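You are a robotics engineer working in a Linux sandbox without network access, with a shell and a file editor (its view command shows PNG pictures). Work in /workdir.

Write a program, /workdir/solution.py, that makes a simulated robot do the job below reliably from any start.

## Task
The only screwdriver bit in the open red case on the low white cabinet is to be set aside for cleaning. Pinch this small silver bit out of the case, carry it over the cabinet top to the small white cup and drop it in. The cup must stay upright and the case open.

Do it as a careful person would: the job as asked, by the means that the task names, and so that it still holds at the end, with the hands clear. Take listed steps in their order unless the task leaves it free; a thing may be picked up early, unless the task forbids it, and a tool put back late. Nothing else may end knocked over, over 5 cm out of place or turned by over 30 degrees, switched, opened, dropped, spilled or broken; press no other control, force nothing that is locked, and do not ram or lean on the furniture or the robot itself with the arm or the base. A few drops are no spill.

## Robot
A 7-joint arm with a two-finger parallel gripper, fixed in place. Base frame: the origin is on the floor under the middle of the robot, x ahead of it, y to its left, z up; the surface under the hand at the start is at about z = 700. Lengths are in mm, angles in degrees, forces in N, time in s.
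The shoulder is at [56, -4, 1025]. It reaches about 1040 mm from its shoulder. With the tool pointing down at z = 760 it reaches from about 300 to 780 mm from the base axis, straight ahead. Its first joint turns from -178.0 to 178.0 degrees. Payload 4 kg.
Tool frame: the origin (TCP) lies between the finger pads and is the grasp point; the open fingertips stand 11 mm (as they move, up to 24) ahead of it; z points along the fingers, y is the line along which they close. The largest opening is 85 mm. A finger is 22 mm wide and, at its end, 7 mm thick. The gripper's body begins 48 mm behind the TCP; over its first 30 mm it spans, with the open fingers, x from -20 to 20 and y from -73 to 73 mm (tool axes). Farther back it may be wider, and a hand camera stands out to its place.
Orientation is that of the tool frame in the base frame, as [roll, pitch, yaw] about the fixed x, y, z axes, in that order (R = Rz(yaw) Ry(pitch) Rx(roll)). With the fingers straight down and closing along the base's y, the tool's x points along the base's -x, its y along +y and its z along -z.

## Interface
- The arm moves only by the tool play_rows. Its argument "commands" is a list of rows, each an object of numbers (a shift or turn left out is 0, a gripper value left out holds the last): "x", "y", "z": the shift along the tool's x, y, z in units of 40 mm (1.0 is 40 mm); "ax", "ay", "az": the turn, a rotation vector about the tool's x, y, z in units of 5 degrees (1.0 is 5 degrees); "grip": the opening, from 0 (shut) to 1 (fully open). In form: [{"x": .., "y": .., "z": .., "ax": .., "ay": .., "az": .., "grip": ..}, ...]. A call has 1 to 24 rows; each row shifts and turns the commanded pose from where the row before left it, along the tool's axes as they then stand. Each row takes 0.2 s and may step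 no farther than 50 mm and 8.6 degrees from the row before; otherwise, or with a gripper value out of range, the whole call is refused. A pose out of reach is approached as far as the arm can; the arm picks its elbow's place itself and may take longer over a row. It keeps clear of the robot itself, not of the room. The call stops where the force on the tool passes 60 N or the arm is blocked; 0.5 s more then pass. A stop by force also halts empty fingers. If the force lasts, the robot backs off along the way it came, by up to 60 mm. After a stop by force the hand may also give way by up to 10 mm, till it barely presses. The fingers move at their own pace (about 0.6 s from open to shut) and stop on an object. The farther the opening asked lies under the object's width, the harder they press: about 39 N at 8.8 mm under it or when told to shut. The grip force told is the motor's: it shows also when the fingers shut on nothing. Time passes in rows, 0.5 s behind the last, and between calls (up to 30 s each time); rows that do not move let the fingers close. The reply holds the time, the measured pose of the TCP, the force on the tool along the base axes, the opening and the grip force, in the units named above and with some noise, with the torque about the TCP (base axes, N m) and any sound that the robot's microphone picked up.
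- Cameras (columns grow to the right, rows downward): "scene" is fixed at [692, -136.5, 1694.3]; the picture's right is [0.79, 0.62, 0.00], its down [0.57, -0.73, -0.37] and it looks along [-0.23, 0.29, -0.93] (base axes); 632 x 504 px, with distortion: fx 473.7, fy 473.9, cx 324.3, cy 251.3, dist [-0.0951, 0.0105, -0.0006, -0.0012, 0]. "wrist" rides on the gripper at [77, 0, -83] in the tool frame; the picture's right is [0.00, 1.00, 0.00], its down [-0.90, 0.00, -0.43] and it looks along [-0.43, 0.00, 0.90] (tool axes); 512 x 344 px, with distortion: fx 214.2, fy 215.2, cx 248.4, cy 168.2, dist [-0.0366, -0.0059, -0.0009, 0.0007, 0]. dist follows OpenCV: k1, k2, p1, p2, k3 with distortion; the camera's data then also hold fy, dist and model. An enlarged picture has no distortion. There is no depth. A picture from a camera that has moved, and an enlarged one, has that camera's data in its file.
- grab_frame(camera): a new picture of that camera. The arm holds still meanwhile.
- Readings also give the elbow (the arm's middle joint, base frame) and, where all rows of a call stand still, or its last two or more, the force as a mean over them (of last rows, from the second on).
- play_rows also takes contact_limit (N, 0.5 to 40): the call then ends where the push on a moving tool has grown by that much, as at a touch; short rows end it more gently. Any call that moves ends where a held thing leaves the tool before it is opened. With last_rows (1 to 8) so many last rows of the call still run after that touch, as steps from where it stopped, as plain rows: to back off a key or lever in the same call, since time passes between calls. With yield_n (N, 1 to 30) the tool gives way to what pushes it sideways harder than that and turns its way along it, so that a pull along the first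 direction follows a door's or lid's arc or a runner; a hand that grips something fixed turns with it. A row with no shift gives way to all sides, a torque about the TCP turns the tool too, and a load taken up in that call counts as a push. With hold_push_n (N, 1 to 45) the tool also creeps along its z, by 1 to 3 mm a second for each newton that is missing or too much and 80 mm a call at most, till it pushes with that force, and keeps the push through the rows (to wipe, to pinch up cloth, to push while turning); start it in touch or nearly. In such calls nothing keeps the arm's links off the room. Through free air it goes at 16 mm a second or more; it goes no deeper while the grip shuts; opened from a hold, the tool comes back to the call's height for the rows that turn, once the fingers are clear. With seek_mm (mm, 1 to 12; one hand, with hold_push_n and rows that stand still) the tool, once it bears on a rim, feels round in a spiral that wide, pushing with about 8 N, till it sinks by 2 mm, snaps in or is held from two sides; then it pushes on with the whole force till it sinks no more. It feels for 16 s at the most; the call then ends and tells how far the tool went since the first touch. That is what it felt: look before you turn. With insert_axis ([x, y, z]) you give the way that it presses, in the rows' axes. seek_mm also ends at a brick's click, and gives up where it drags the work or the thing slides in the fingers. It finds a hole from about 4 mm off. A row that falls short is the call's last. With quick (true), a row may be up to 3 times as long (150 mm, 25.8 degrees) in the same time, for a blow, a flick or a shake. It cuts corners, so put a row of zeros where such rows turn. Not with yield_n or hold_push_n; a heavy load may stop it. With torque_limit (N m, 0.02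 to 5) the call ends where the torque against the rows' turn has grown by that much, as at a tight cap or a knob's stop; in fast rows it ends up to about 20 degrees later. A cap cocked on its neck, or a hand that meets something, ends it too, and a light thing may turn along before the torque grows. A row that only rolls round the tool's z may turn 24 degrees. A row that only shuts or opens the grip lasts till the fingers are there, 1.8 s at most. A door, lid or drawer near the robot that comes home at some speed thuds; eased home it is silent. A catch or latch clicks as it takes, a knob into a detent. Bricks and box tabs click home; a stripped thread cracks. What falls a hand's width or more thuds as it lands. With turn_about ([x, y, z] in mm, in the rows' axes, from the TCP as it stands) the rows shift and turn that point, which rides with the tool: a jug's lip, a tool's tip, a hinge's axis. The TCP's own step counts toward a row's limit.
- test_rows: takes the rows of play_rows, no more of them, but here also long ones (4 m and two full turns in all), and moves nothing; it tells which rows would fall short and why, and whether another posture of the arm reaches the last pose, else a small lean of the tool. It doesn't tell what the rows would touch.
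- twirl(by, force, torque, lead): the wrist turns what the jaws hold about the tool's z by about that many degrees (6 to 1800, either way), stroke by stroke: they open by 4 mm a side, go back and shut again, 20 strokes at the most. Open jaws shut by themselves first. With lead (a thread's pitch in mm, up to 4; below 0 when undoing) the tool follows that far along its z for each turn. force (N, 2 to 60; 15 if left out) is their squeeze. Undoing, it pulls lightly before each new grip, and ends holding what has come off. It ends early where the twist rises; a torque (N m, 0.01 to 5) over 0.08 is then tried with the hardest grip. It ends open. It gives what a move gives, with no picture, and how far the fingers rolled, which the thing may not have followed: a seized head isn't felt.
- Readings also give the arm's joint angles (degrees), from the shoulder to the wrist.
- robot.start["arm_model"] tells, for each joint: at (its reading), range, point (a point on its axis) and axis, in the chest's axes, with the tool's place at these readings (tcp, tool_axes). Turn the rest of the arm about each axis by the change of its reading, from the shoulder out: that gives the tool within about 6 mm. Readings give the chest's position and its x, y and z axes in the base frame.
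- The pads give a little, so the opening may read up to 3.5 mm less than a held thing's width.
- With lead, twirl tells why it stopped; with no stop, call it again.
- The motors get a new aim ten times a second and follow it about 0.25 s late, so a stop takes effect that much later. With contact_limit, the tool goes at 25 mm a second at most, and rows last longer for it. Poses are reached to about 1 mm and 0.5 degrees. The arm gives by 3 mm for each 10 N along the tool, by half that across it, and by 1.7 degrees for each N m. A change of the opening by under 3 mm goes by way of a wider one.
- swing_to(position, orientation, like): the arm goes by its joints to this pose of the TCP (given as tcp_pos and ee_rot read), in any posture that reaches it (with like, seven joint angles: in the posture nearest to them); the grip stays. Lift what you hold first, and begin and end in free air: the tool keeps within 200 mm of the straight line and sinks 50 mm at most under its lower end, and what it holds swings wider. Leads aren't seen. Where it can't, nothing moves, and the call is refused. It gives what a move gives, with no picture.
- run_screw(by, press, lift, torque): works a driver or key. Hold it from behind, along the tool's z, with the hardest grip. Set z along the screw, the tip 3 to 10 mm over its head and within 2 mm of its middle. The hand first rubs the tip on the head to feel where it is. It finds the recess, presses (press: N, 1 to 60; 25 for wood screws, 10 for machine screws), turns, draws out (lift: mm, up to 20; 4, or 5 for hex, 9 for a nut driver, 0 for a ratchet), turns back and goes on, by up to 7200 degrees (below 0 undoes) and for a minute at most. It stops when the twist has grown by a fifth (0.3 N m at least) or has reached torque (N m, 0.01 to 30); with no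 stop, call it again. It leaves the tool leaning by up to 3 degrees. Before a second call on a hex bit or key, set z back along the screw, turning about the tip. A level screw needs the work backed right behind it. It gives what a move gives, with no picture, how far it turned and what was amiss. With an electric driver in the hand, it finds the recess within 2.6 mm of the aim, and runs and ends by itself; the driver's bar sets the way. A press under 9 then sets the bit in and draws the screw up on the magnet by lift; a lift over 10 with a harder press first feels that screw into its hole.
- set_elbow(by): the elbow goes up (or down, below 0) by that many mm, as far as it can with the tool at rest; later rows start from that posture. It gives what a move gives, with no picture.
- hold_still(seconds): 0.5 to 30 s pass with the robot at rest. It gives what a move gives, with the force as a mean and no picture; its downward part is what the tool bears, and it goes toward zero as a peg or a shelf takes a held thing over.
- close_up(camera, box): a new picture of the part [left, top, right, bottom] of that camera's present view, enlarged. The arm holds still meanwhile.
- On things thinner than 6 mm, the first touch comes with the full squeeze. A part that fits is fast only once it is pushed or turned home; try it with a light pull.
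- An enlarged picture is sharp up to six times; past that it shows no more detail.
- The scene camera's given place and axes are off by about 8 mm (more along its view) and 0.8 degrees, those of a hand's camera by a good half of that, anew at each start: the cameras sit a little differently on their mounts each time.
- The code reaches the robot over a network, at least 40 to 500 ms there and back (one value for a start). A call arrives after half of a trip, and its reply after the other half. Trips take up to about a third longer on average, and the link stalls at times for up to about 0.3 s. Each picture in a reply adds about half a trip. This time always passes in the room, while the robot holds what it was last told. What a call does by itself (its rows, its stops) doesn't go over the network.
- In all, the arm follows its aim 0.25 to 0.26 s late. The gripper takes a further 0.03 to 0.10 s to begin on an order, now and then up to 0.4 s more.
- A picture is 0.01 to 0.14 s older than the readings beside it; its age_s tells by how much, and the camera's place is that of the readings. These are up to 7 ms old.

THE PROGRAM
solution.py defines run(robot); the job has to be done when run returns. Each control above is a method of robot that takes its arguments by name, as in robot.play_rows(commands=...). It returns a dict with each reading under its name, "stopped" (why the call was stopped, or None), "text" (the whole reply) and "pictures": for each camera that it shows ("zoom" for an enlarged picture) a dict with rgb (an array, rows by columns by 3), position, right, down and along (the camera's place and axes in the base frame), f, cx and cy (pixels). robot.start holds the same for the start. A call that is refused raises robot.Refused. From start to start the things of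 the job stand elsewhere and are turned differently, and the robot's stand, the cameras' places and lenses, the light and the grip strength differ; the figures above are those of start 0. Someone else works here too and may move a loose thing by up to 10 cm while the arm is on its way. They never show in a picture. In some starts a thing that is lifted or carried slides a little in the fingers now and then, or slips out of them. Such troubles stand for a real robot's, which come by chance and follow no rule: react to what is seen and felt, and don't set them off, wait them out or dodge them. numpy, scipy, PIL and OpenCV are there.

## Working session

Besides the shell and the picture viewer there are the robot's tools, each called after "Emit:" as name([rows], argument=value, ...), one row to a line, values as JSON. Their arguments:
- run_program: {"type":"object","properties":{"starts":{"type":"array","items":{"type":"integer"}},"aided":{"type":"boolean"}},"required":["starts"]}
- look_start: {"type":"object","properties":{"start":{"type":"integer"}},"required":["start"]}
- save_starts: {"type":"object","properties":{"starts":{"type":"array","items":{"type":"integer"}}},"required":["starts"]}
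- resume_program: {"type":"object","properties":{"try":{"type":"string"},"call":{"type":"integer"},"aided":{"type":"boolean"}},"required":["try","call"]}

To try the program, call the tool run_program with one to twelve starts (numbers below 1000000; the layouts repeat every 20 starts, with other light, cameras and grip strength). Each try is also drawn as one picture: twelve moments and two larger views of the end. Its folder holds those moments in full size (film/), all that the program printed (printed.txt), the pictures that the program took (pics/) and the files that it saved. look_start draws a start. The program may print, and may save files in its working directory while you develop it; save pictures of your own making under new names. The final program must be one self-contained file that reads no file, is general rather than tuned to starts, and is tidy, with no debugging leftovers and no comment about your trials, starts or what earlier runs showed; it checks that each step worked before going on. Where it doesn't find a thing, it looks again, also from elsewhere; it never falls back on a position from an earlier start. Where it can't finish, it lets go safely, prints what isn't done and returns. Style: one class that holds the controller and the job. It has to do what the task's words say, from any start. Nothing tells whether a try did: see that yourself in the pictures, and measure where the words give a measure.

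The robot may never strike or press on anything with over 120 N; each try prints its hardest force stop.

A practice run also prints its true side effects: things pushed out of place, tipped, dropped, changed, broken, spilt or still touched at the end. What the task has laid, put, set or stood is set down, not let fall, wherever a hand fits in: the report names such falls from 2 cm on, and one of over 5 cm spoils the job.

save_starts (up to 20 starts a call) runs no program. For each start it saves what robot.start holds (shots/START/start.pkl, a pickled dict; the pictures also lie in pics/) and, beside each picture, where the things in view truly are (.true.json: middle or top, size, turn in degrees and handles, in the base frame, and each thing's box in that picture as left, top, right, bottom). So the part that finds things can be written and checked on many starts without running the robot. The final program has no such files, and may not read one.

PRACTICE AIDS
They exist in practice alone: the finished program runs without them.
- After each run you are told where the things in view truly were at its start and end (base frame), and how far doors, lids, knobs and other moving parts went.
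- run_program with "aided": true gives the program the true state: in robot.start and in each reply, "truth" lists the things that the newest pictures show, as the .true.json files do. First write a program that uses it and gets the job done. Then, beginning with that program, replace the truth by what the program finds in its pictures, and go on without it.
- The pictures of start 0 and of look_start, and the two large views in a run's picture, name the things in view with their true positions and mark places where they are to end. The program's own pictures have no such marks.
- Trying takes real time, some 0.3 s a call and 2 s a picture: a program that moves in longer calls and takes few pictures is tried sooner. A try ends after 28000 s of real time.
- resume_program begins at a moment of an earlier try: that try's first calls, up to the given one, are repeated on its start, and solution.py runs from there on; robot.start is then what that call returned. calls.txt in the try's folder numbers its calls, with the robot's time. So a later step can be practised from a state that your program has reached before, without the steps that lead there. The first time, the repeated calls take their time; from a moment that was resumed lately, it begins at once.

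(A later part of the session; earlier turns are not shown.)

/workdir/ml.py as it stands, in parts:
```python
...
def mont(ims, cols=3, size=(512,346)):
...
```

Emit:
run_program(starts=[13,14,15,16,17,18,19,20,21,22,23,24], aided=true)

```text
start 13: the program ran to its end; ended at 36 s after 23 calls; force stops 0; side effects: none; picture: runs/004_start13/film.png
truly, at the start (base frame, mm): driver bit middle [739.0, -37.0, 707.0], turned -124.0 degrees; small white cup middle [416.0, 200.0, 739.0], turned -127.0 degrees
truly, at the end (base frame, mm): driver bit middle [416.0, 200.0, 711.0], turned -91.0 degrees; small white cup middle [416.0, 200.0, 739.0], turned -127.0 degrees; power brick middle [382.0, 117.0, 715.0], turned -135.0 degrees; coiled cable middle [606.0, 6.0, 708.0]; thin lead middle [443.0, -56.0, 582.0]; bit case middle [767.0, -7.0, 710.0], turned -135.0 degrees; drive cable middle [507.0, -117.0, 608.0]; bit case lid middle [807.0, -47.0, 752.0], turned to 120.0 degrees (shut 0.0, open 120.0)
truly, parts that move: bit case lid turns from 0 (shut) to 120 (open) degrees: 120 at the start, 120 to 120 on the way, 120 at the end

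start 14: the program ran to its end; ended at 38 s after 23 calls; force stops 0; side effects: none; picture: runs/004_start14/film.png
truly, at the start (base frame, mm): driver bit middle [774.0, -1.0, 707.0], turned -124.0 degrees; small white cup middle [600.0, 318.0, 739.0], turned 69.0 degrees; coiled cable middle [642.0, 41.0, 708.0]
truly, at the end (base frame, mm): driver bit middle [598.0, 319.0, 711.0], turned -90.0 degrees; small white cup middle [600.0, 318.0, 739.0], turned 69.0 degrees; coiled cable middle [642.0, 41.0, 708.0]; power brick middle [417.0, 152.0, 715.0], turned -135.0 degrees; bit case middle [805.0, 30.0, 710.0], turned -135.0 degrees; bit case lid middle [844.0, -10.0, 752.0], turned to 120.0 degrees (shut 0.0, open 120.0)
truly, parts that move: bit case lid turns from 0 (shut) to 120 (open) degrees: 120 at the start, 120 to 120 on the way, 120 at the end

start 15: the program ran to its end; ended at 24 s after 23 calls; force stops 0; side effects: none; picture: runs/004_start15/film.png
truly, at the start (base frame, mm): driver bit middle [739.0, -37.0, 707.0], turned -124.0 degrees; small white cup middle [612.0, 497.0, 739.0], turned 163.0 degrees; power brick middle [382.0, 117.0, 715.0], turned -135.0 degrees; coiled cable middle [606.0, 6.0, 708.0]; bit case middle [768.0, -7.0, 710.0], turned -135.0 degrees; bit case lid middle [807.0, -46.0, 752.0], turned to 120.0 degrees (shut 0.0, open 120.0)
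truly, at the end (base frame, mm): driver bit middle [619.0, 498.0, 711.0], turned -78.0 degrees; small white cup middle [612.0, 497.0, 739.0], turned 163.0 degrees
truly, parts that move: bit case lid turns from 0 (shut) to 120 (open) degrees: 120 at the start, 120 to 120 on the way, 120 at the end
OFF [  4.5   1.1 -20.1]
OFF [  4.6   0.  -20.7]

start 16: the program ran to its end; ended at 35 s after 23 calls; force stops 0; side effects: none; picture: runs/004_start16/film.png
truly, at the start (base frame, mm): driver bit middle [739.0, -37.0, 707.0], turned -124.0 degrees; small white cup middle [698.0, 434.0, 739.0], turned 92.0 degrees
truly, at the end (base frame, mm): driver bit middle [701.0, 435.0, 720.0], turned -85.0 degrees; small white cup middle [698.0, 434.0, 739.0], turned 92.0 degrees
truly, parts that move: bit case lid turns from 0 (shut) to 120 (open) degrees: 120 at the start, 120 to 120 on the way, 120 at the end
OFF [  6.4   0.1 -20.1]
OFF [  6.2   0.2 -20.1]

start 17: the program ran to its end; ended at 39 s after 23 calls; force stops 0; side effects: none; picture: runs/004_start17/film.png
truly, at the start (base frame, mm): driver bit middle [774.0, -72.0, 707.0], turned -124.0 degrees; small white cup middle [597.0, 424.0, 739.0], turned -143.0 degrees; power brick middle [417.0, 81.0, 715.0], turned -135.0 degrees; coiled cable middle [642.0, -29.0, 708.0]; drive cable middle [542.0, -152.0, 608.0]; thin lead middle [479.0, -91.0, 582.0]; bit case middle [803.0, -42.0, 710.0], turned -135.0 degrees
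truly, at the end (base frame, mm): driver bit middle [594.0, 419.0, 711.0], turned -95.0 degrees; small white cup middle [597.0, 424.0, 739.0], turned -143.0 degrees; power brick middle [417.0, 81.0, 715.0], turned -135.0 degrees
truly, parts that move: bit case lid turns from 0 (shut) to 120 (open) degrees: 120 at the start, 120 to 120 on the way, 120 at the end

start 18: the program ran to its end; ended at 36 s after 23 calls; force stops 0; side effects: none; picture: runs/004_start18/film.png
truly, at the start (base frame, mm): small white cup middle [623.0, 414.0, 739.0], turned -118.0 degrees
truly, at the end (base frame, mm): driver bit middle [623.0, 415.0, 711.0], turned -88.0 degrees; small white cup middle [623.0, 414.0, 739.0], turned -118.0 degrees; power brick middle [417.0, 152.0, 715.0], turned -135.0 degrees; coiled cable middle [642.0, 41.0, 708.0]; bit case middle [804.0, 29.0, 710.0], turned -135.0 degrees
truly, parts that move: bit case lid turns from 0 (shut) to 120 (open) degrees: 120 at the start, 120 to 120 on the way, 120 at the end

start 19: the program ran to its end; ended at 28 s after 23 calls; force stops 0; side effects: none; picture: runs/004_start19/film.png
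truly, at the start (base frame, mm): driver bit middle [739.0, -37.0, 707.0], turned -124.0 degrees; small white cup middle [406.0, 228.0, 739.0], turned -27.0 degrees; power brick middle [382.0, 117.0, 715.0], turned -135.0 degrees; coiled cable middle [606.0, 6.0, 708.0]
truly, at the end (base frame, mm): driver bit middle [408.0, 228.0, 711.0], turned -87.0 degrees; small white cup middle [406.0, 228.0, 739.0], turned -27.0 degrees; power brick middle [382.0, 117.0, 715.0], turned -135.0 degrees; coiled cable middle [606.0, 6.0, 708.0]; thin lead middle [443.0, -56.0, 582.0]; bit case middle [769.0, -6.0, 710.0], turned -135.0 degrees; drive cable middle [507.0, -117.0, 608.0]
truly, parts that move: bit case lid turns from 0 (shut) to 120 (open) degrees: 120 at the start, 120 to 120 on the way, 120 at the end

start 20: the program ran to its end; ended at 37 s after 23 calls; force stops 0; side effects: none; picture: runs/004_start20/film.png
truly, at the start (base frame, mm): driver bit middle [809.0, -37.0, 707.0], turned -124.0 degrees; small white cup middle [410.0, 266.0, 739.0], turned 106.0 degrees
truly, at the end (base frame, mm): driver bit middle [408.0, 270.0, 711.0], turned 47.0 degrees; small white cup middle [410.0, 266.0, 739.0], turned 106.0 degrees; power brick middle [453.0, 117.0, 715.0], turned -135.0 degrees; coiled cable middle [677.0, 6.0, 708.0]; thin lead middle [514.0, -56.0, 582.0]
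truly, parts that move: bit case lid turns from 0 (shut) to 120 (open) degrees: 120 at the start, 120 to 120 on the way, 120 at the end
OFF [  3.   -2.5 -22.9]

start 21: the program ran to its end; ended at 25 s after 23 calls; force stops 0; side effects: none; picture: runs/004_start21/film.png
truly, at the start (base frame, mm): driver bit middle [809.0, -37.0, 707.0], turned -124.0 degrees; small white cup middle [642.0, 204.0, 739.0], turned 109.0 degrees; power brick middle [453.0, 117.0, 715.0], turned -135.0 degrees; coiled cable middle [677.0, 6.0, 708.0]
truly, at the end (base frame, mm): driver bit middle [636.0, 208.0, 711.0], turned -119.0 degrees; small white cup middle [642.0, 204.0, 739.0], turned 109.0 degrees; coiled cable middle [677.0, 6.0, 708.0]; bit case middle [838.0, -8.0, 710.0], turned -135.0 degrees; power brick middle [453.0, 117.0, 715.0], turned -135.0 degrees; bit case lid middle [878.0, -47.0, 752.0], turned to 120.0 degrees (shut 0.0, open 120.0); thin lead middle [514.0, -56.0, 582.0]; drive cable middle [577.0, -117.0, 608.0]
truly, parts that move: bit case lid turns from 0 (shut) to 120 (open) degrees: 120 at the start, 120 to 120 on the way, 120 at the end
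OFF [  3.8  -2.4 -23.1]

start 22: the program ran to its end; ended at 38 s after 23 calls; force stops 0; side effects: none; picture: runs/004_start22/film.png
truly, at the start (base frame, mm): driver bit middle [739.0, -37.0, 707.0], turned -124.0 degrees; small white cup middle [575.0, 236.0, 739.0], turned 160.0 degrees; coiled cable middle [606.0, 6.0, 708.0]; power brick middle [382.0, 117.0, 715.0], turned -135.0 degrees; bit case lid middle [807.0, -46.0, 752.0], turned to 120.0 degrees (shut 0.0, open 120.0); bit case middle [768.0, -7.0, 710.0], turned -135.0 degrees; drive cable middle [507.0, -117.0, 608.0]
truly, at the end (base frame, mm): driver bit middle [575.0, 236.0, 711.0], turned -95.0 degrees; small white cup middle [575.0, 236.0, 739.0], turned 160.0 degrees; coiled cable middle [606.0, 6.0, 708.0]; power brick middle [382.0, 117.0, 715.0], turned -135.0 degrees; bit case middle [768.0, -7.0, 710.0], turned -135.0 degrees; bit case lid middle [808.0, -46.0, 752.0], turned to 120.0 degrees (shut 0.0, open 120.0); thin lead middle [443.0, -56.0, 582.0]; drive cable middle [507.0, -117.0, 608.0]
truly, parts that move: bit case lid turns from 0 (shut) to 120 (open) degrees: 120 at the start, 120 to 120 on the way, 120 at the end

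start 23: the program ran to its end; ended at 30 s after 23 calls; force stops 0; side effects: none; picture: runs/004_start23/film.png
truly, at the start (base frame, mm): driver bit middle [739.0, -37.0, 707.0], turned -124.0 degrees; small white cup middle [558.0, 271.0, 739.0], turned -33.0 degrees; power brick middle [382.0, 117.0, 715.0], turned -135.0 degrees
truly, at the end (base frame, mm): driver bit middle [560.0, 270.0, 711.0], turned -92.0 degrees; small white cup middle [558.0, 271.0, 739.0], turned -33.0 degrees; coiled cable middle [606.0, 6.0, 708.0]; power brick middle [382.0, 117.0, 715.0], turned -135.0 degrees; bit case middle [769.0, -6.0, 710.0], turned -135.0 degrees; bit case lid middle [809.0, -45.0, 752.0], turned to 120.0 degrees (shut 0.0, open 120.0); thin lead middle [443.0, -56.0, 582.0]
truly, parts that move: bit case lid turns from 0 (shut) to 120 (open) degrees: 120 at the start, 120 to 120 on the way, 120 at the end

start 24: the program ran to its end; ended at 26 s after 23 calls; force stops 0; side effects: none; picture: runs/004_start24/film.png
truly, at the start (base frame, mm): driver bit middle [739.0, -37.0, 707.0], turned -124.0 degrees; small white cup middle [517.0, 472.0, 739.0], turned 109.0 degrees
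truly, at the end (base frame, mm): driver bit middle [517.0, 471.0, 711.0], turned -74.0 degrees; small white cup middle [517.0, 472.0, 739.0], turned 109.0 degrees; power brick middle [382.0, 117.0, 715.0], turned -135.0 degrees
truly, parts that move: bit case lid turns from 0 (shut) to 120 (open) degrees: 120 at the start, 120 to 120 on the way, 120 at the end
```

```bash
cd /workdir; cat > data.py <<'E'
import pickle, glob, re, numpy as np
def logs(pat='runs/00[34]_start*'):
    out={}
    for d in glob.glob(pat):
        n=int(re.search(r'start(\d+)',d).group(1))
        try: L=pickle.load(open(d+'/log.pkl','rb'))
        except FileNotFoundError: continue
        out[n]={l[0]:dict(pic=list(l[1]['pictures'].values())[0],tcp=np.array(l[2]),rot=l[3],g=l[4],T=l[5]) for l in L}
    return dict(sorted(out.items()))
E
python3 - <<'E'
from data import *; from ml import mont; import cv2
D=logs()
for k,size,cols in [('g85',(384,260),5),('case',(384,260),5),('b48',(384,260),5),('cup120',(384,260),5),('check',(384,260),5)]:
    cv2.imwrite(f'v/{k}.png',mont([(n,d[k]['pic']['rgb']) for n,d in list(D.items())[:20]],cols,size))
E
```

```text
(no output)
```

View /workdir/v/case.png

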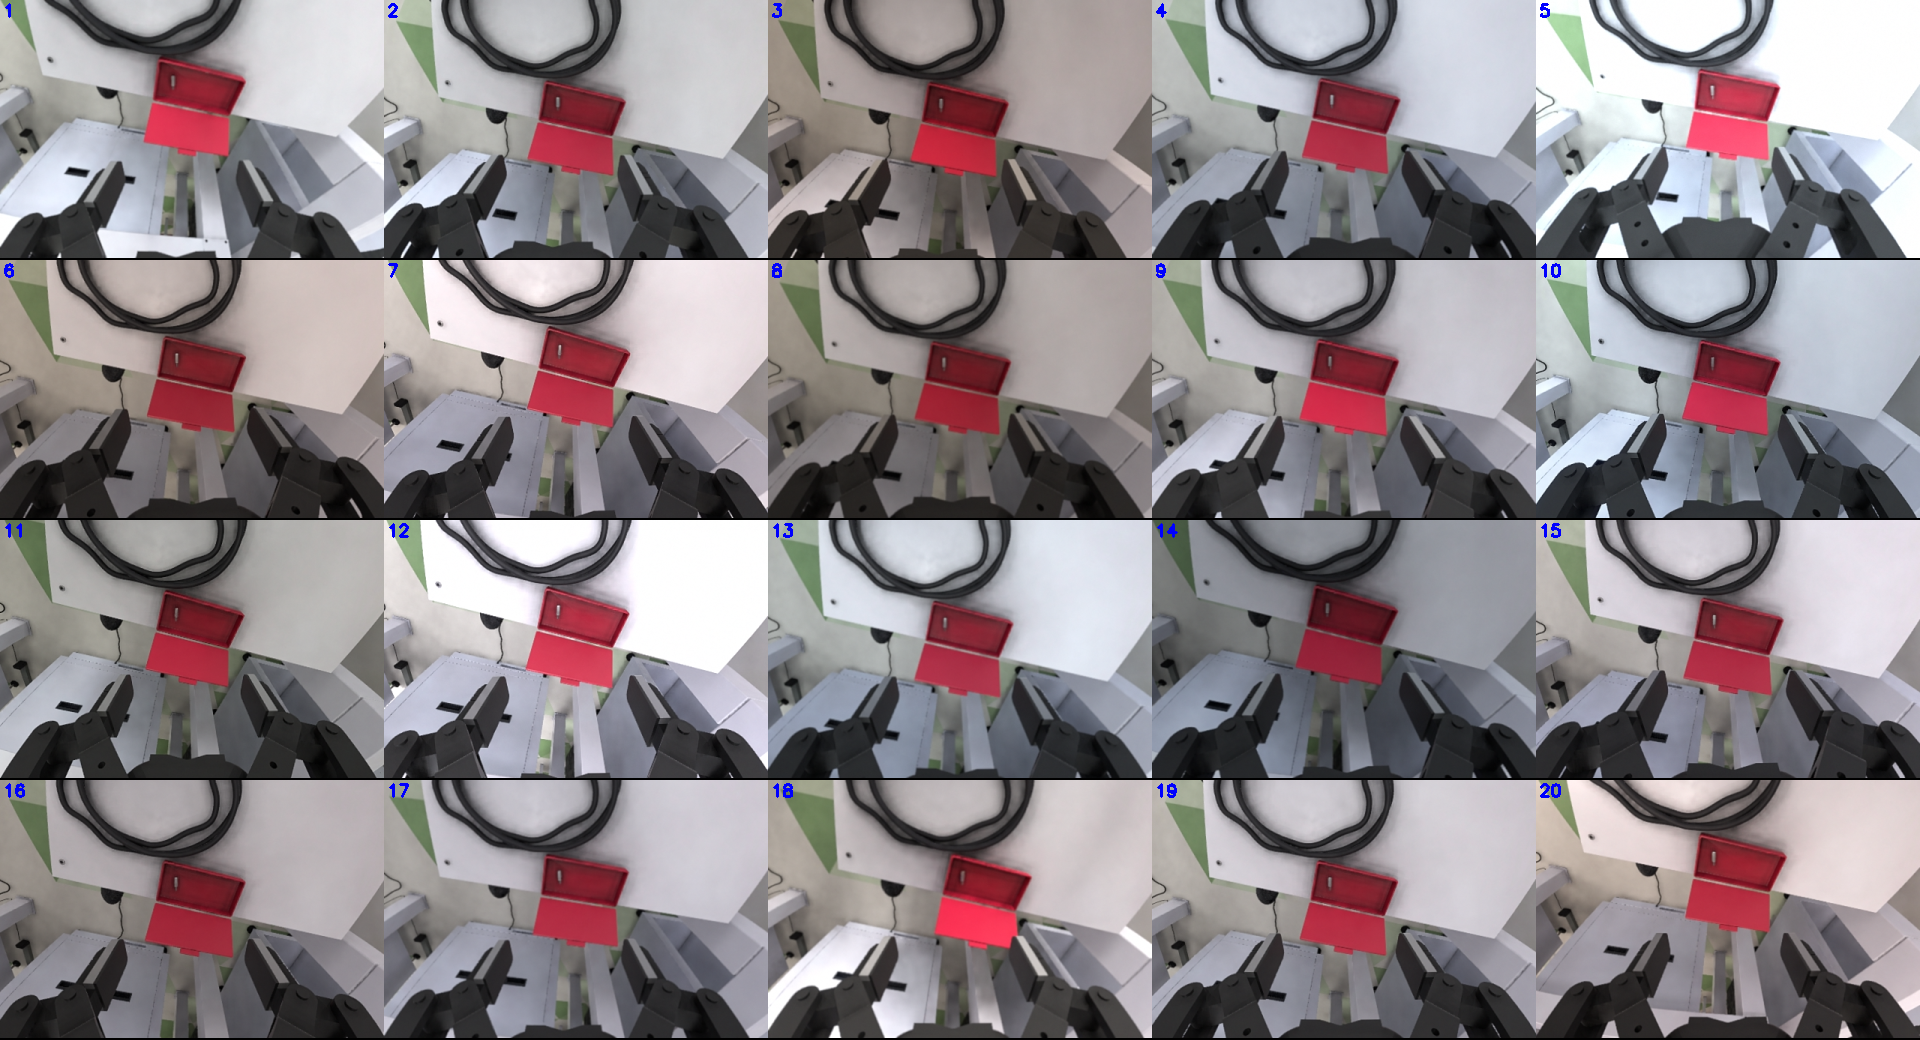

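View /workdir/v/b48.png

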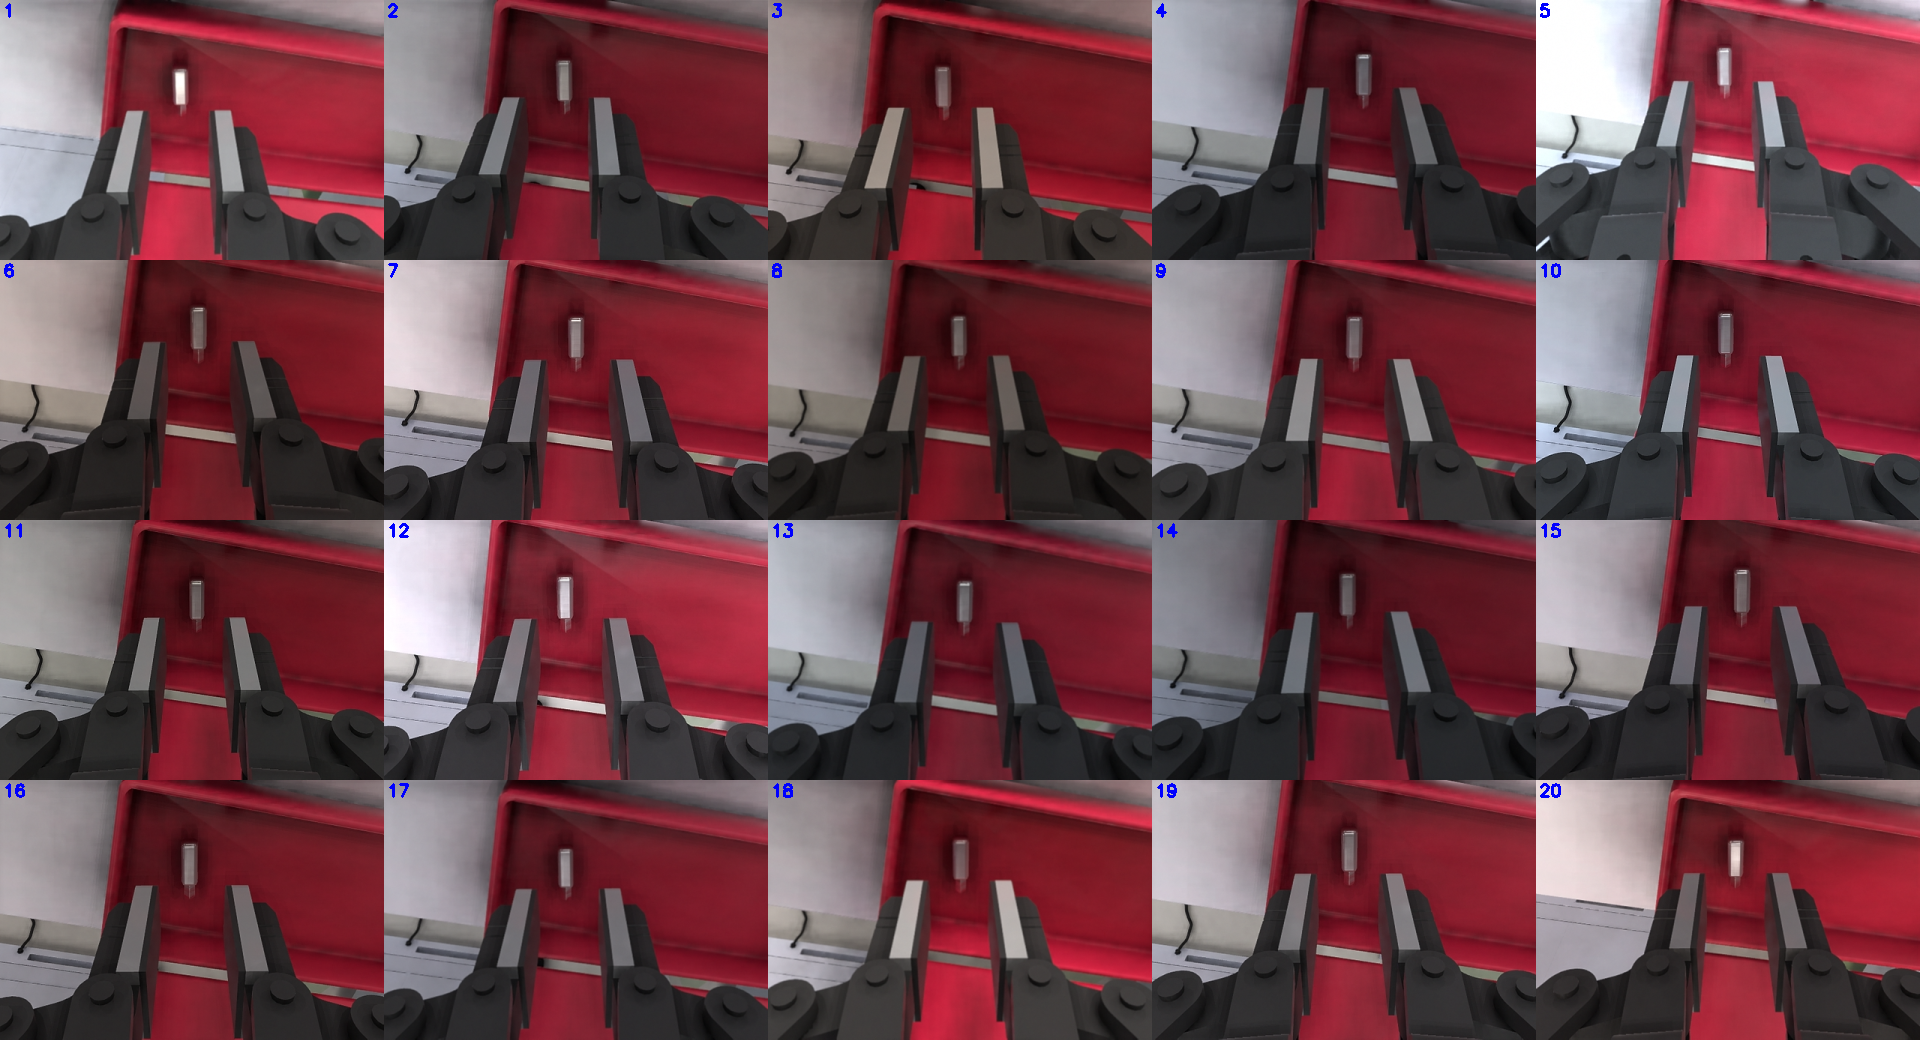

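View /workdir/v/check.png

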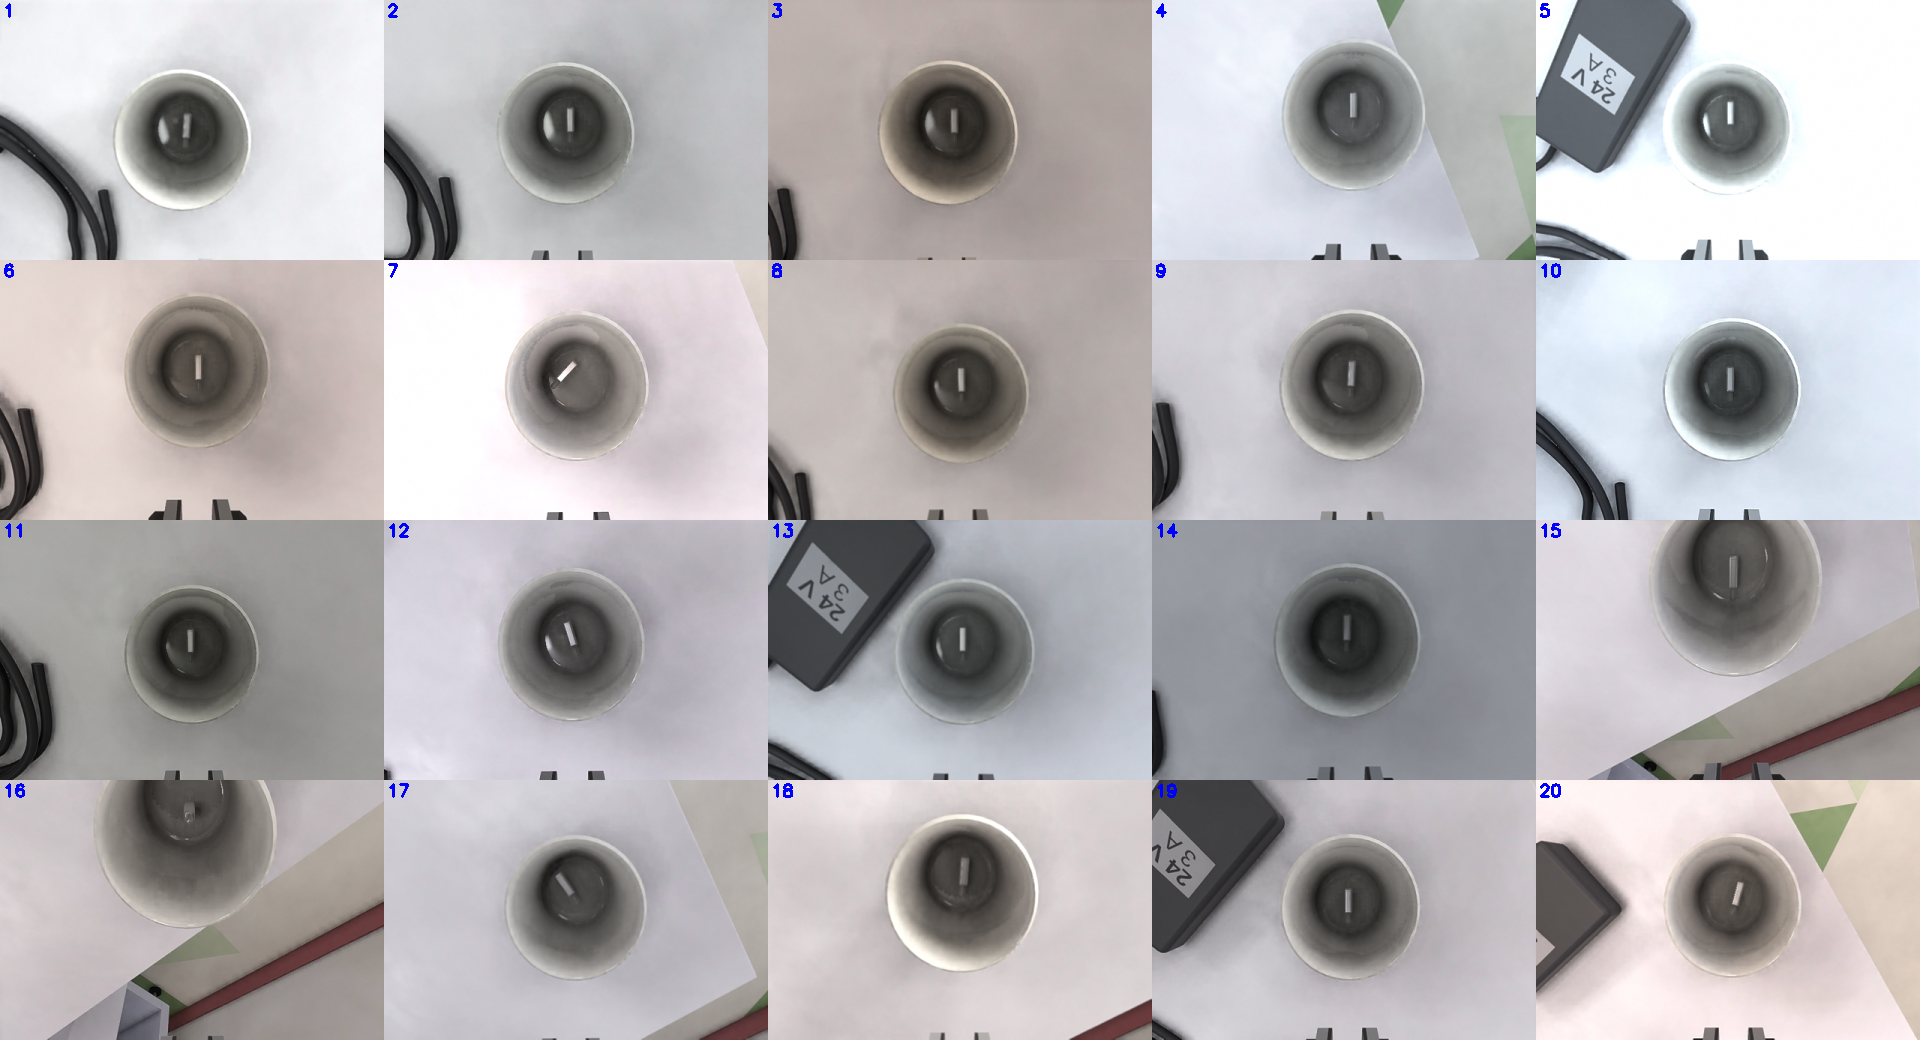

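View /workdir/v/cup120.png

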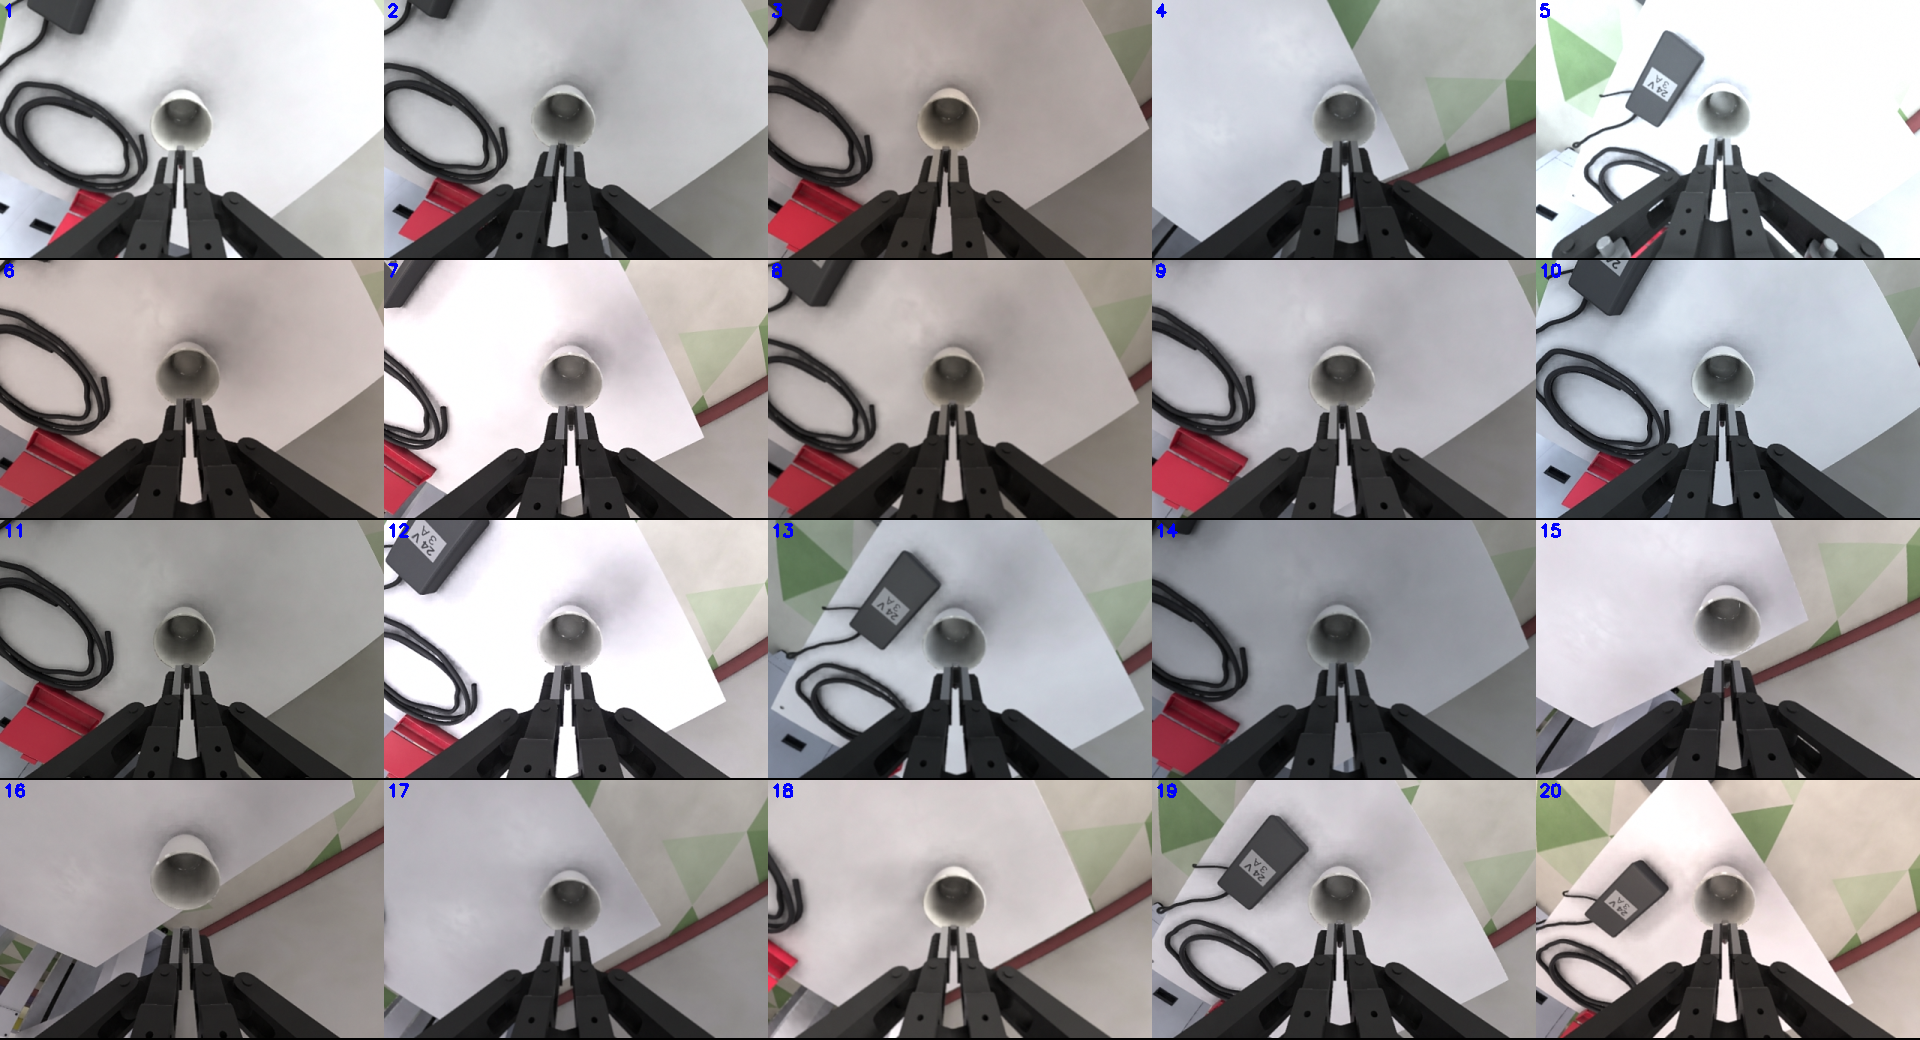

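```bash
cd /workdir; cat > geo.py <<'E'
from data import *
import cv2
from scipy.spatial.transform import Rotation as Rot
from scipy.optimize import least_squares
from scipy.ndimage import map_coordinates, gaussian_filter
D=logs()
def camtool(e):
    p=e['pic']; Rt=Rot.from_euler('xyz',e['rot'],degrees=True).as_matrix()
    A=np.array([p['right'],p['down'],p['along']])@Rt
    return Rt.T@(p['position']-e['tcp']),A
def proj(P,pos,A,p):
    q=(P-pos)@A.T
    return np.stack([p['cx']+p['f']*q[...,0]/q[...,2],p['cy']+p['f']*q[...,1]/q[...,2]],-1)
if __name__=='__main__':
  # mean image rectified on plane x=11
  ys=np.arange(-60,60,0.1); zs=np.arange(35,-35,-0.1)
  Y,Z=np.meshgrid(ys,zs); P=np.stack([np.full_like(Y,11),Y,Z],-1)
  out=[]
  for n in [3,9,12]:
    for k in ['g85','b48']:
      e=D[n][k]; pos,A=camtool(e); uv=proj(P,pos,A,e['pic']).astype(np.float32)
      im=cv2.remap(e['pic']['rgb'],uv[...,0],uv[...,1],cv2.INTER_CUBIC)
      for y in range(-60,61,10): cv2.line(im,((y+60)*10,0),((y+60)*10,15),(0,255,0))
      for z in range(-30,31,10): cv2.line(im,(0,(35-z)*10),(15,(35-z)*10),(0,255,0))
      out.append(cv2.resize(im,None,fx=.6,fy=.6,interpolation=cv2.INTER_AREA)); print(n,k,pos.round(1),e['g'])
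  cv2.imwrite('v/a.png',np.vstack([np.hstack(out[i:i+2]) for i in (0,2,4)])[:,:,::-1])
E
python3 geo.py
```

```text
3 g85 [ 76.6   0.4 -82.4] 85.2
3 b48 [ 77.7  -0.1 -82.8] 20.0
9 g85 [ 77.2   0.3 -82.4] 85.3
9 b48 [ 77.1  -0.1 -82.6] 19.7
12 g85 [ 77.2   0.5 -82.2] 85.2
12 b48 [ 77.   -0.2 -82.8] 20.1
```

View /workdir/v/a.png

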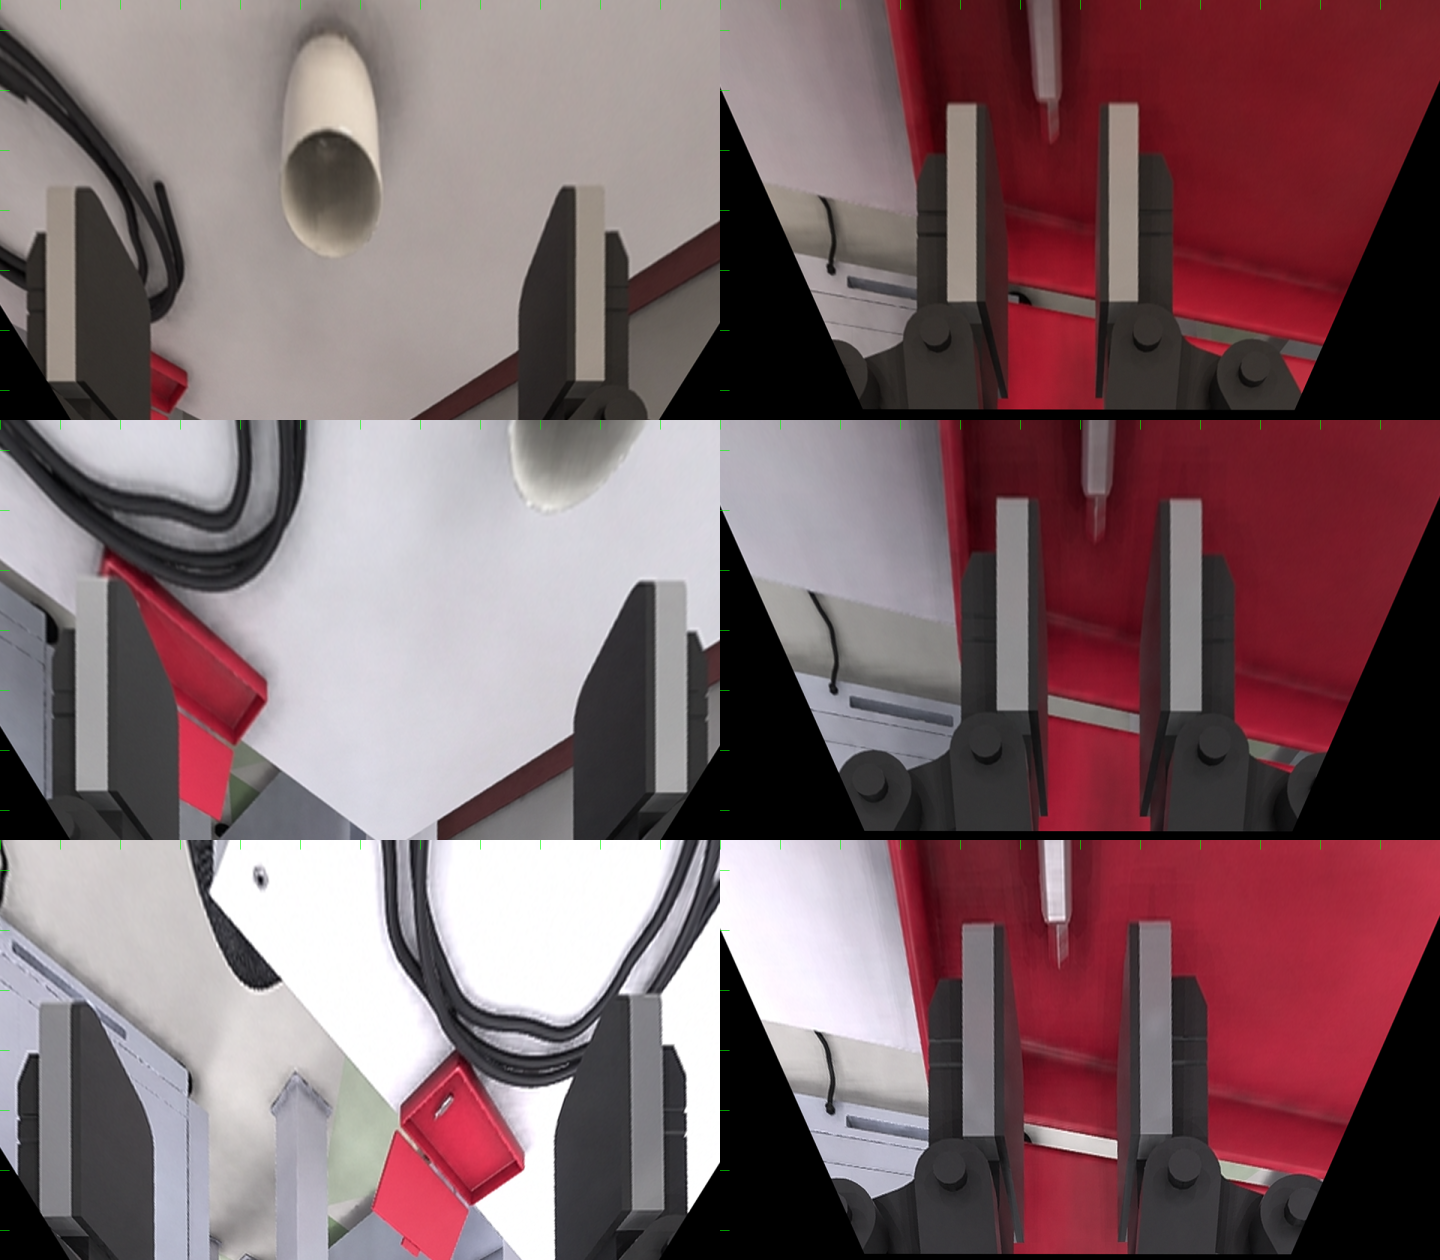

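```bash
cd /workdir; cat > geo2.py <<'E'
from geo import *
for n in [3,5,6,9]:
    print(n,[camtool(e)[0].round(1).tolist() for k,e in D[n].items() if k!='scene'])
MOUNT=np.array([77,0,-82.5]); t=np.radians(25.55)
A0=np.array([[0,1,0],[-np.cos(t),0,-np.sin(t)],[-np.sin(t),0,np.cos(t)]])
print(np.mean([camtool(e)[0] for d in D.values() for k,e in d.items() if k!='scene'],0), np.mean([camtool(e)[1] for d in D.values() for k,e in d.items() if k!='scene'],0).round(4))
def edges(g,tip,a,b,L):
    P=[];N=[];K=[]
    for s in (-1,1):
        for z in np.linspace(tip-L+2,tip-2,10):
            P.append([11,s*(g/2+a),z]);N.append([0,s,0]);K.append(0)
        for z in np.linspace(tip-L+3,tip-12,8):
            P.append([11,s*(g/2+b),z]);N.append([0,-s,0]);K.append(1)
        for y in np.linspace(a+1,b-1,4):
            P.append([11,s*(g/2+y),tip-L]);N.append([0,0,1]);K.append(2)
        for y in np.linspace(a+1,b-1,4):
            P.append([11,s*(g/2+y),tip]);N.append([0,0,-1]);K.append(3)
    return np.array(P),np.array(N,float),np.array(K)
def samp(im,uv): return map_coordinates(im,[uv[...,1],uv[...,0]],order=1,mode='nearest')
obs={}
for n,d in D.items():
    es=[d['g85'],d['b90'],d['b48']]
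    lum=[gaussian_filter(np.log(e['pic']['rgb'][...,1].astype(float)+10),0.8) for e in es]
    geo=[edges(e['g'],11 if e['g']>50 else 24,1.5,6.5,34.5) for e in es]
    r=np.arange(-14,14.1,1); T=np.stack(np.meshgrid(r,r,r,indexing='ij'),-1).reshape(-1,3)
    sc=0
    for e,l,(P,N,K) in zip(es[:2],lum,geo):
        m=K<3
        Q=P[m][None]-T[:,None]
        df=samp(l,proj(Q+N[m]*1.0,MOUNT,A0,e['pic']))-samp(l,proj(Q-N[m]*1.0,MOUNT,A0,e['pic']))
        sc=sc+np.clip(df,-.4,.4).mean(1)
    t0=T[np.argmax(sc)]
    x=np.r_[t0,0,0,0]
    for it,w in enumerate([2,1.5,1.2]):
        A=A0@Rot.from_rotvec(np.radians(x[3:])).as_matrix().T
        O=[]
        for e,l,(P,N,K) in zip(es,lum,geo):
            s=np.linspace(-1,1,41)[None]*np.where(K>=2,2*w,w)[:,None]
            uv=proj(P[:,None]+N[:,None]*s[...,None],MOUNT+x[:3],A,e['pic'])
            gr=np.gradient(samp(np.exp(l),uv),axis=1); gr[K==3]=np.abs(gr[K==3])
            j=gr.argmax(1); O.append(uv[np.arange(len(P)),j])
        def res(x,a=1.5,b=6.5,L=34.5,t85=11,t20=24,O=O,es=es):
            A=A0@Rot.from_rotvec(np.radians(x[3:])).as_matrix().T; out=[]
            for e,o in zip(es,O):
                P,N,K=edges(e['g'],t85 if e['g']>50 else t20,a,b,L); p=e['pic']
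                ray=np.c_[(o[:,0]-p['cx'])/p['f'],(o[:,1]-p['cy'])/p['f'],np.ones(len(o))]@A
                c=MOUNT+x[:3]; X=c+ray*((11-c[0])/ray[:,:1])
                out.append(((X-P)*N).sum(1)/np.where(K>=2,.3,.15))
            return np.r_[np.concatenate(out),x[:3]/4,x[3:]/.45]
        x=least_squares(res,x,loss='soft_l1').x
    obs[n]=(res,x)
    print(n,t0,round(sc.max(),2),x.round(2),np.median(np.abs(res(x))).round(2))
ns=list(obs)
def allres(v): return np.concatenate([obs[n][0](v[4+6*i:10+6*i],*v[:4]) for i,n in enumerate(ns)])
from scipy.sparse import lil_matrix
v0=np.r_[1.5,6.5,34.5,11,np.concatenate([obs[n][1] for n in ns])]
m=len(allres(v0))//len(ns); S=lil_matrix((m*len(ns),len(v0))); S[:,:4]=1
for i in range(len(ns)): S[i*m:(i+1)*m,4+6*i:10+6*i]=1
v=least_squares(allres,v0,loss='soft_l1',jac_sparsity=S,x_scale='jac',max_nfev=60).x
print(v[:4]); X=v[4:].reshape(-1,6); print(X.mean(0),X.std(0),np.median(np.abs(allres(v))))
pickle.dump(dict(zip(ns,X)),open('cal.pkl','wb'))
E
time python3 geo2.py
```

```text
3 [[76.6, 0.4, -82.4], [77.1, 0.5, -82.4], [76.7, 0.6, -82.6], [77.7, -0.1, -82.8], [77.1, 0.6, -82.7], [76.6, 0.4, -82.2], [76.8, 0.4, -82.2], [76.7, 1.1, -82.4], [76.6, 0.4, -82.3]]
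5 [[76.0, 0.0, -79.9], [76.3, 0.2, -80.2], [75.9, -0.3, -80.5], [76.2, -0.0, -80.2], [76.1, -0.2, -79.8], [75.5, 0.1, -80.2], [76.2, 0.5, -80.5], [75.9, 0.1, -80.6], [75.8, -0.4, -80.0]]
6 [[76.6, -0.1, -82.0], [76.3, 0.2, -82.3], [76.2, -0.2, -82.0], [76.7, -0.6, -82.5], [76.6, 0.1, -81.6], [76.5, 0.1, -81.9], [76.0, 0.5, -82.5], [76.7, -0.1, -82.3], [76.8, -0.1, -82.3]]
9 [[77.2, 0.3, -82.4], [77.8, 0.3, -82.3], [77.6, 0.2, -82.0], [77.1, -0.1, -82.6], [77.2, 0.0, -82.6], [77.2, 0.3, -82.1], [77.3, 0.2, -82.4], [77.2, 0.5, -82.3], [77.7, 0.4, -82.6]]
[ 7.68208641e+01  3.69750706e-02 -8.22718702e+01] [[-1.000e-04  1.000e+00 -3.000e-04]
 [-9.027e-01 -2.000e-04 -4.304e-01]
 [-4.304e-01  2.000e-04  9.027e-01]]
1 [3. 4. 3.] 0.8 [ 3.02  4.09  2.06 -0.41  0.58  0.21] 0.44
2 [0. 6. 1.] 0.8 [-0.49  6.7   0.42  0.08  0.51 -0.  ] 0.39
3 [3. 6. 2.] 0.8 [ 2.98  6.57  1.7  -0.07  0.32  0.1 ] 0.42
4 [-4. -5.  2.] 0.8 [-3.07 -3.78  1.45  0.52 -0.17  0.32] 0.46
5 [ 0.  2. -9.] 0.8 [ 0.15  2.44 -9.81  0.2   0.22 -0.07] 0.76
6 [-7. -2.  4.] 0.8 [-6.6  -1.58  3.31 -0.17 -0.02  0.5 ] 0.4
7 [-2. -1.  5.] 0.8 [-1.5  -0.85  4.96 -0.3   0.07  0.12] 0.88
8 [ 1.  1. -1.] 0.8 [ 0.29  1.21 -1.47 -0.35  0.39  0.31] 0.74
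9 [-3. -3.  6.] 0.8 [-2.51 -3.57  4.86 -0.06  0.41 -0.34] 0.77
10 [-1.  0.  1.] 0.8 [-0.98 -0.95  0.59 -0.17  0.36 -0.49] 0.76
11 [ 2. -1. -3.] 0.8 [ 0.79  0.14 -3.79  0.1   1.01  0.29] 0.59
12 [-4.  2.  8.] 0.8 [-4.38  2.05  6.18 -0.23  0.75  0.37] 0.47
13 [ 1. -1.  3.] 0.8 [ 0.36 -1.35  3.33  0.23  0.09 -0.59] 0.91
14 [-4. -2.  5.] 0.8 [-4.11 -3.01  4.63 -0.64  0.12  0.13] 0.67
15 [-7. -4.  5.] 0.8 [-8.26 -3.84  4.85 -0.13  0.93 -0.16] 0.86
16 [-2.  0.  8.] 0.8 [-1.49  0.14  7.44 -0.19  0.23  0.1 ] 0.43
17 [5. 3. 0.] 0.8 [ 3.76  3.21 -0.97 -0.15  0.82  0.44] 0.49
18 [1. 0. 2.] 0.8 [ 0.58  0.74  0.79 -0.    0.41  0.04] 1.01
19 [-2. -1.  1.] 0.8 [-2.17 -0.57  0.94  0.12  0.45  0.17] 1.32
20 [-1. -2.  0.] 0.8 [-1.08 -1.8  -0.65  0.07  0.36  0.19] 0.45
21 [1. 4. 9.] 0.79 [0.86 5.08 9.47 0.21 0.19 0.08] 0.45
22 [-1.  3.  6.] 0.8 [-0.69  3.26  5.27  0.24  0.25 -0.12] 0.68
23 [ 1. -5.  6.] 0.8 [ 0.08 -5.42  5.3   0.01  0.88 -0.28] 0.58
24 [-4. -1.  8.] 0.8 [-4.6  -0.49  7.38  0.41  0.28 -0.34] 0.41
[ 1.6115548   6.59102979 34.04068345 10.8470068 ]
[-0.5833302   0.34563449  2.91842046 -0.03568648  0.03466811  0.04294491] [2.89165383 3.2675218  4.0538788  0.26296491 0.29765788 0.29341014] 0.464527403594636
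real	0m25.925s
user	0m23.601s
sys	0m2.461s
```

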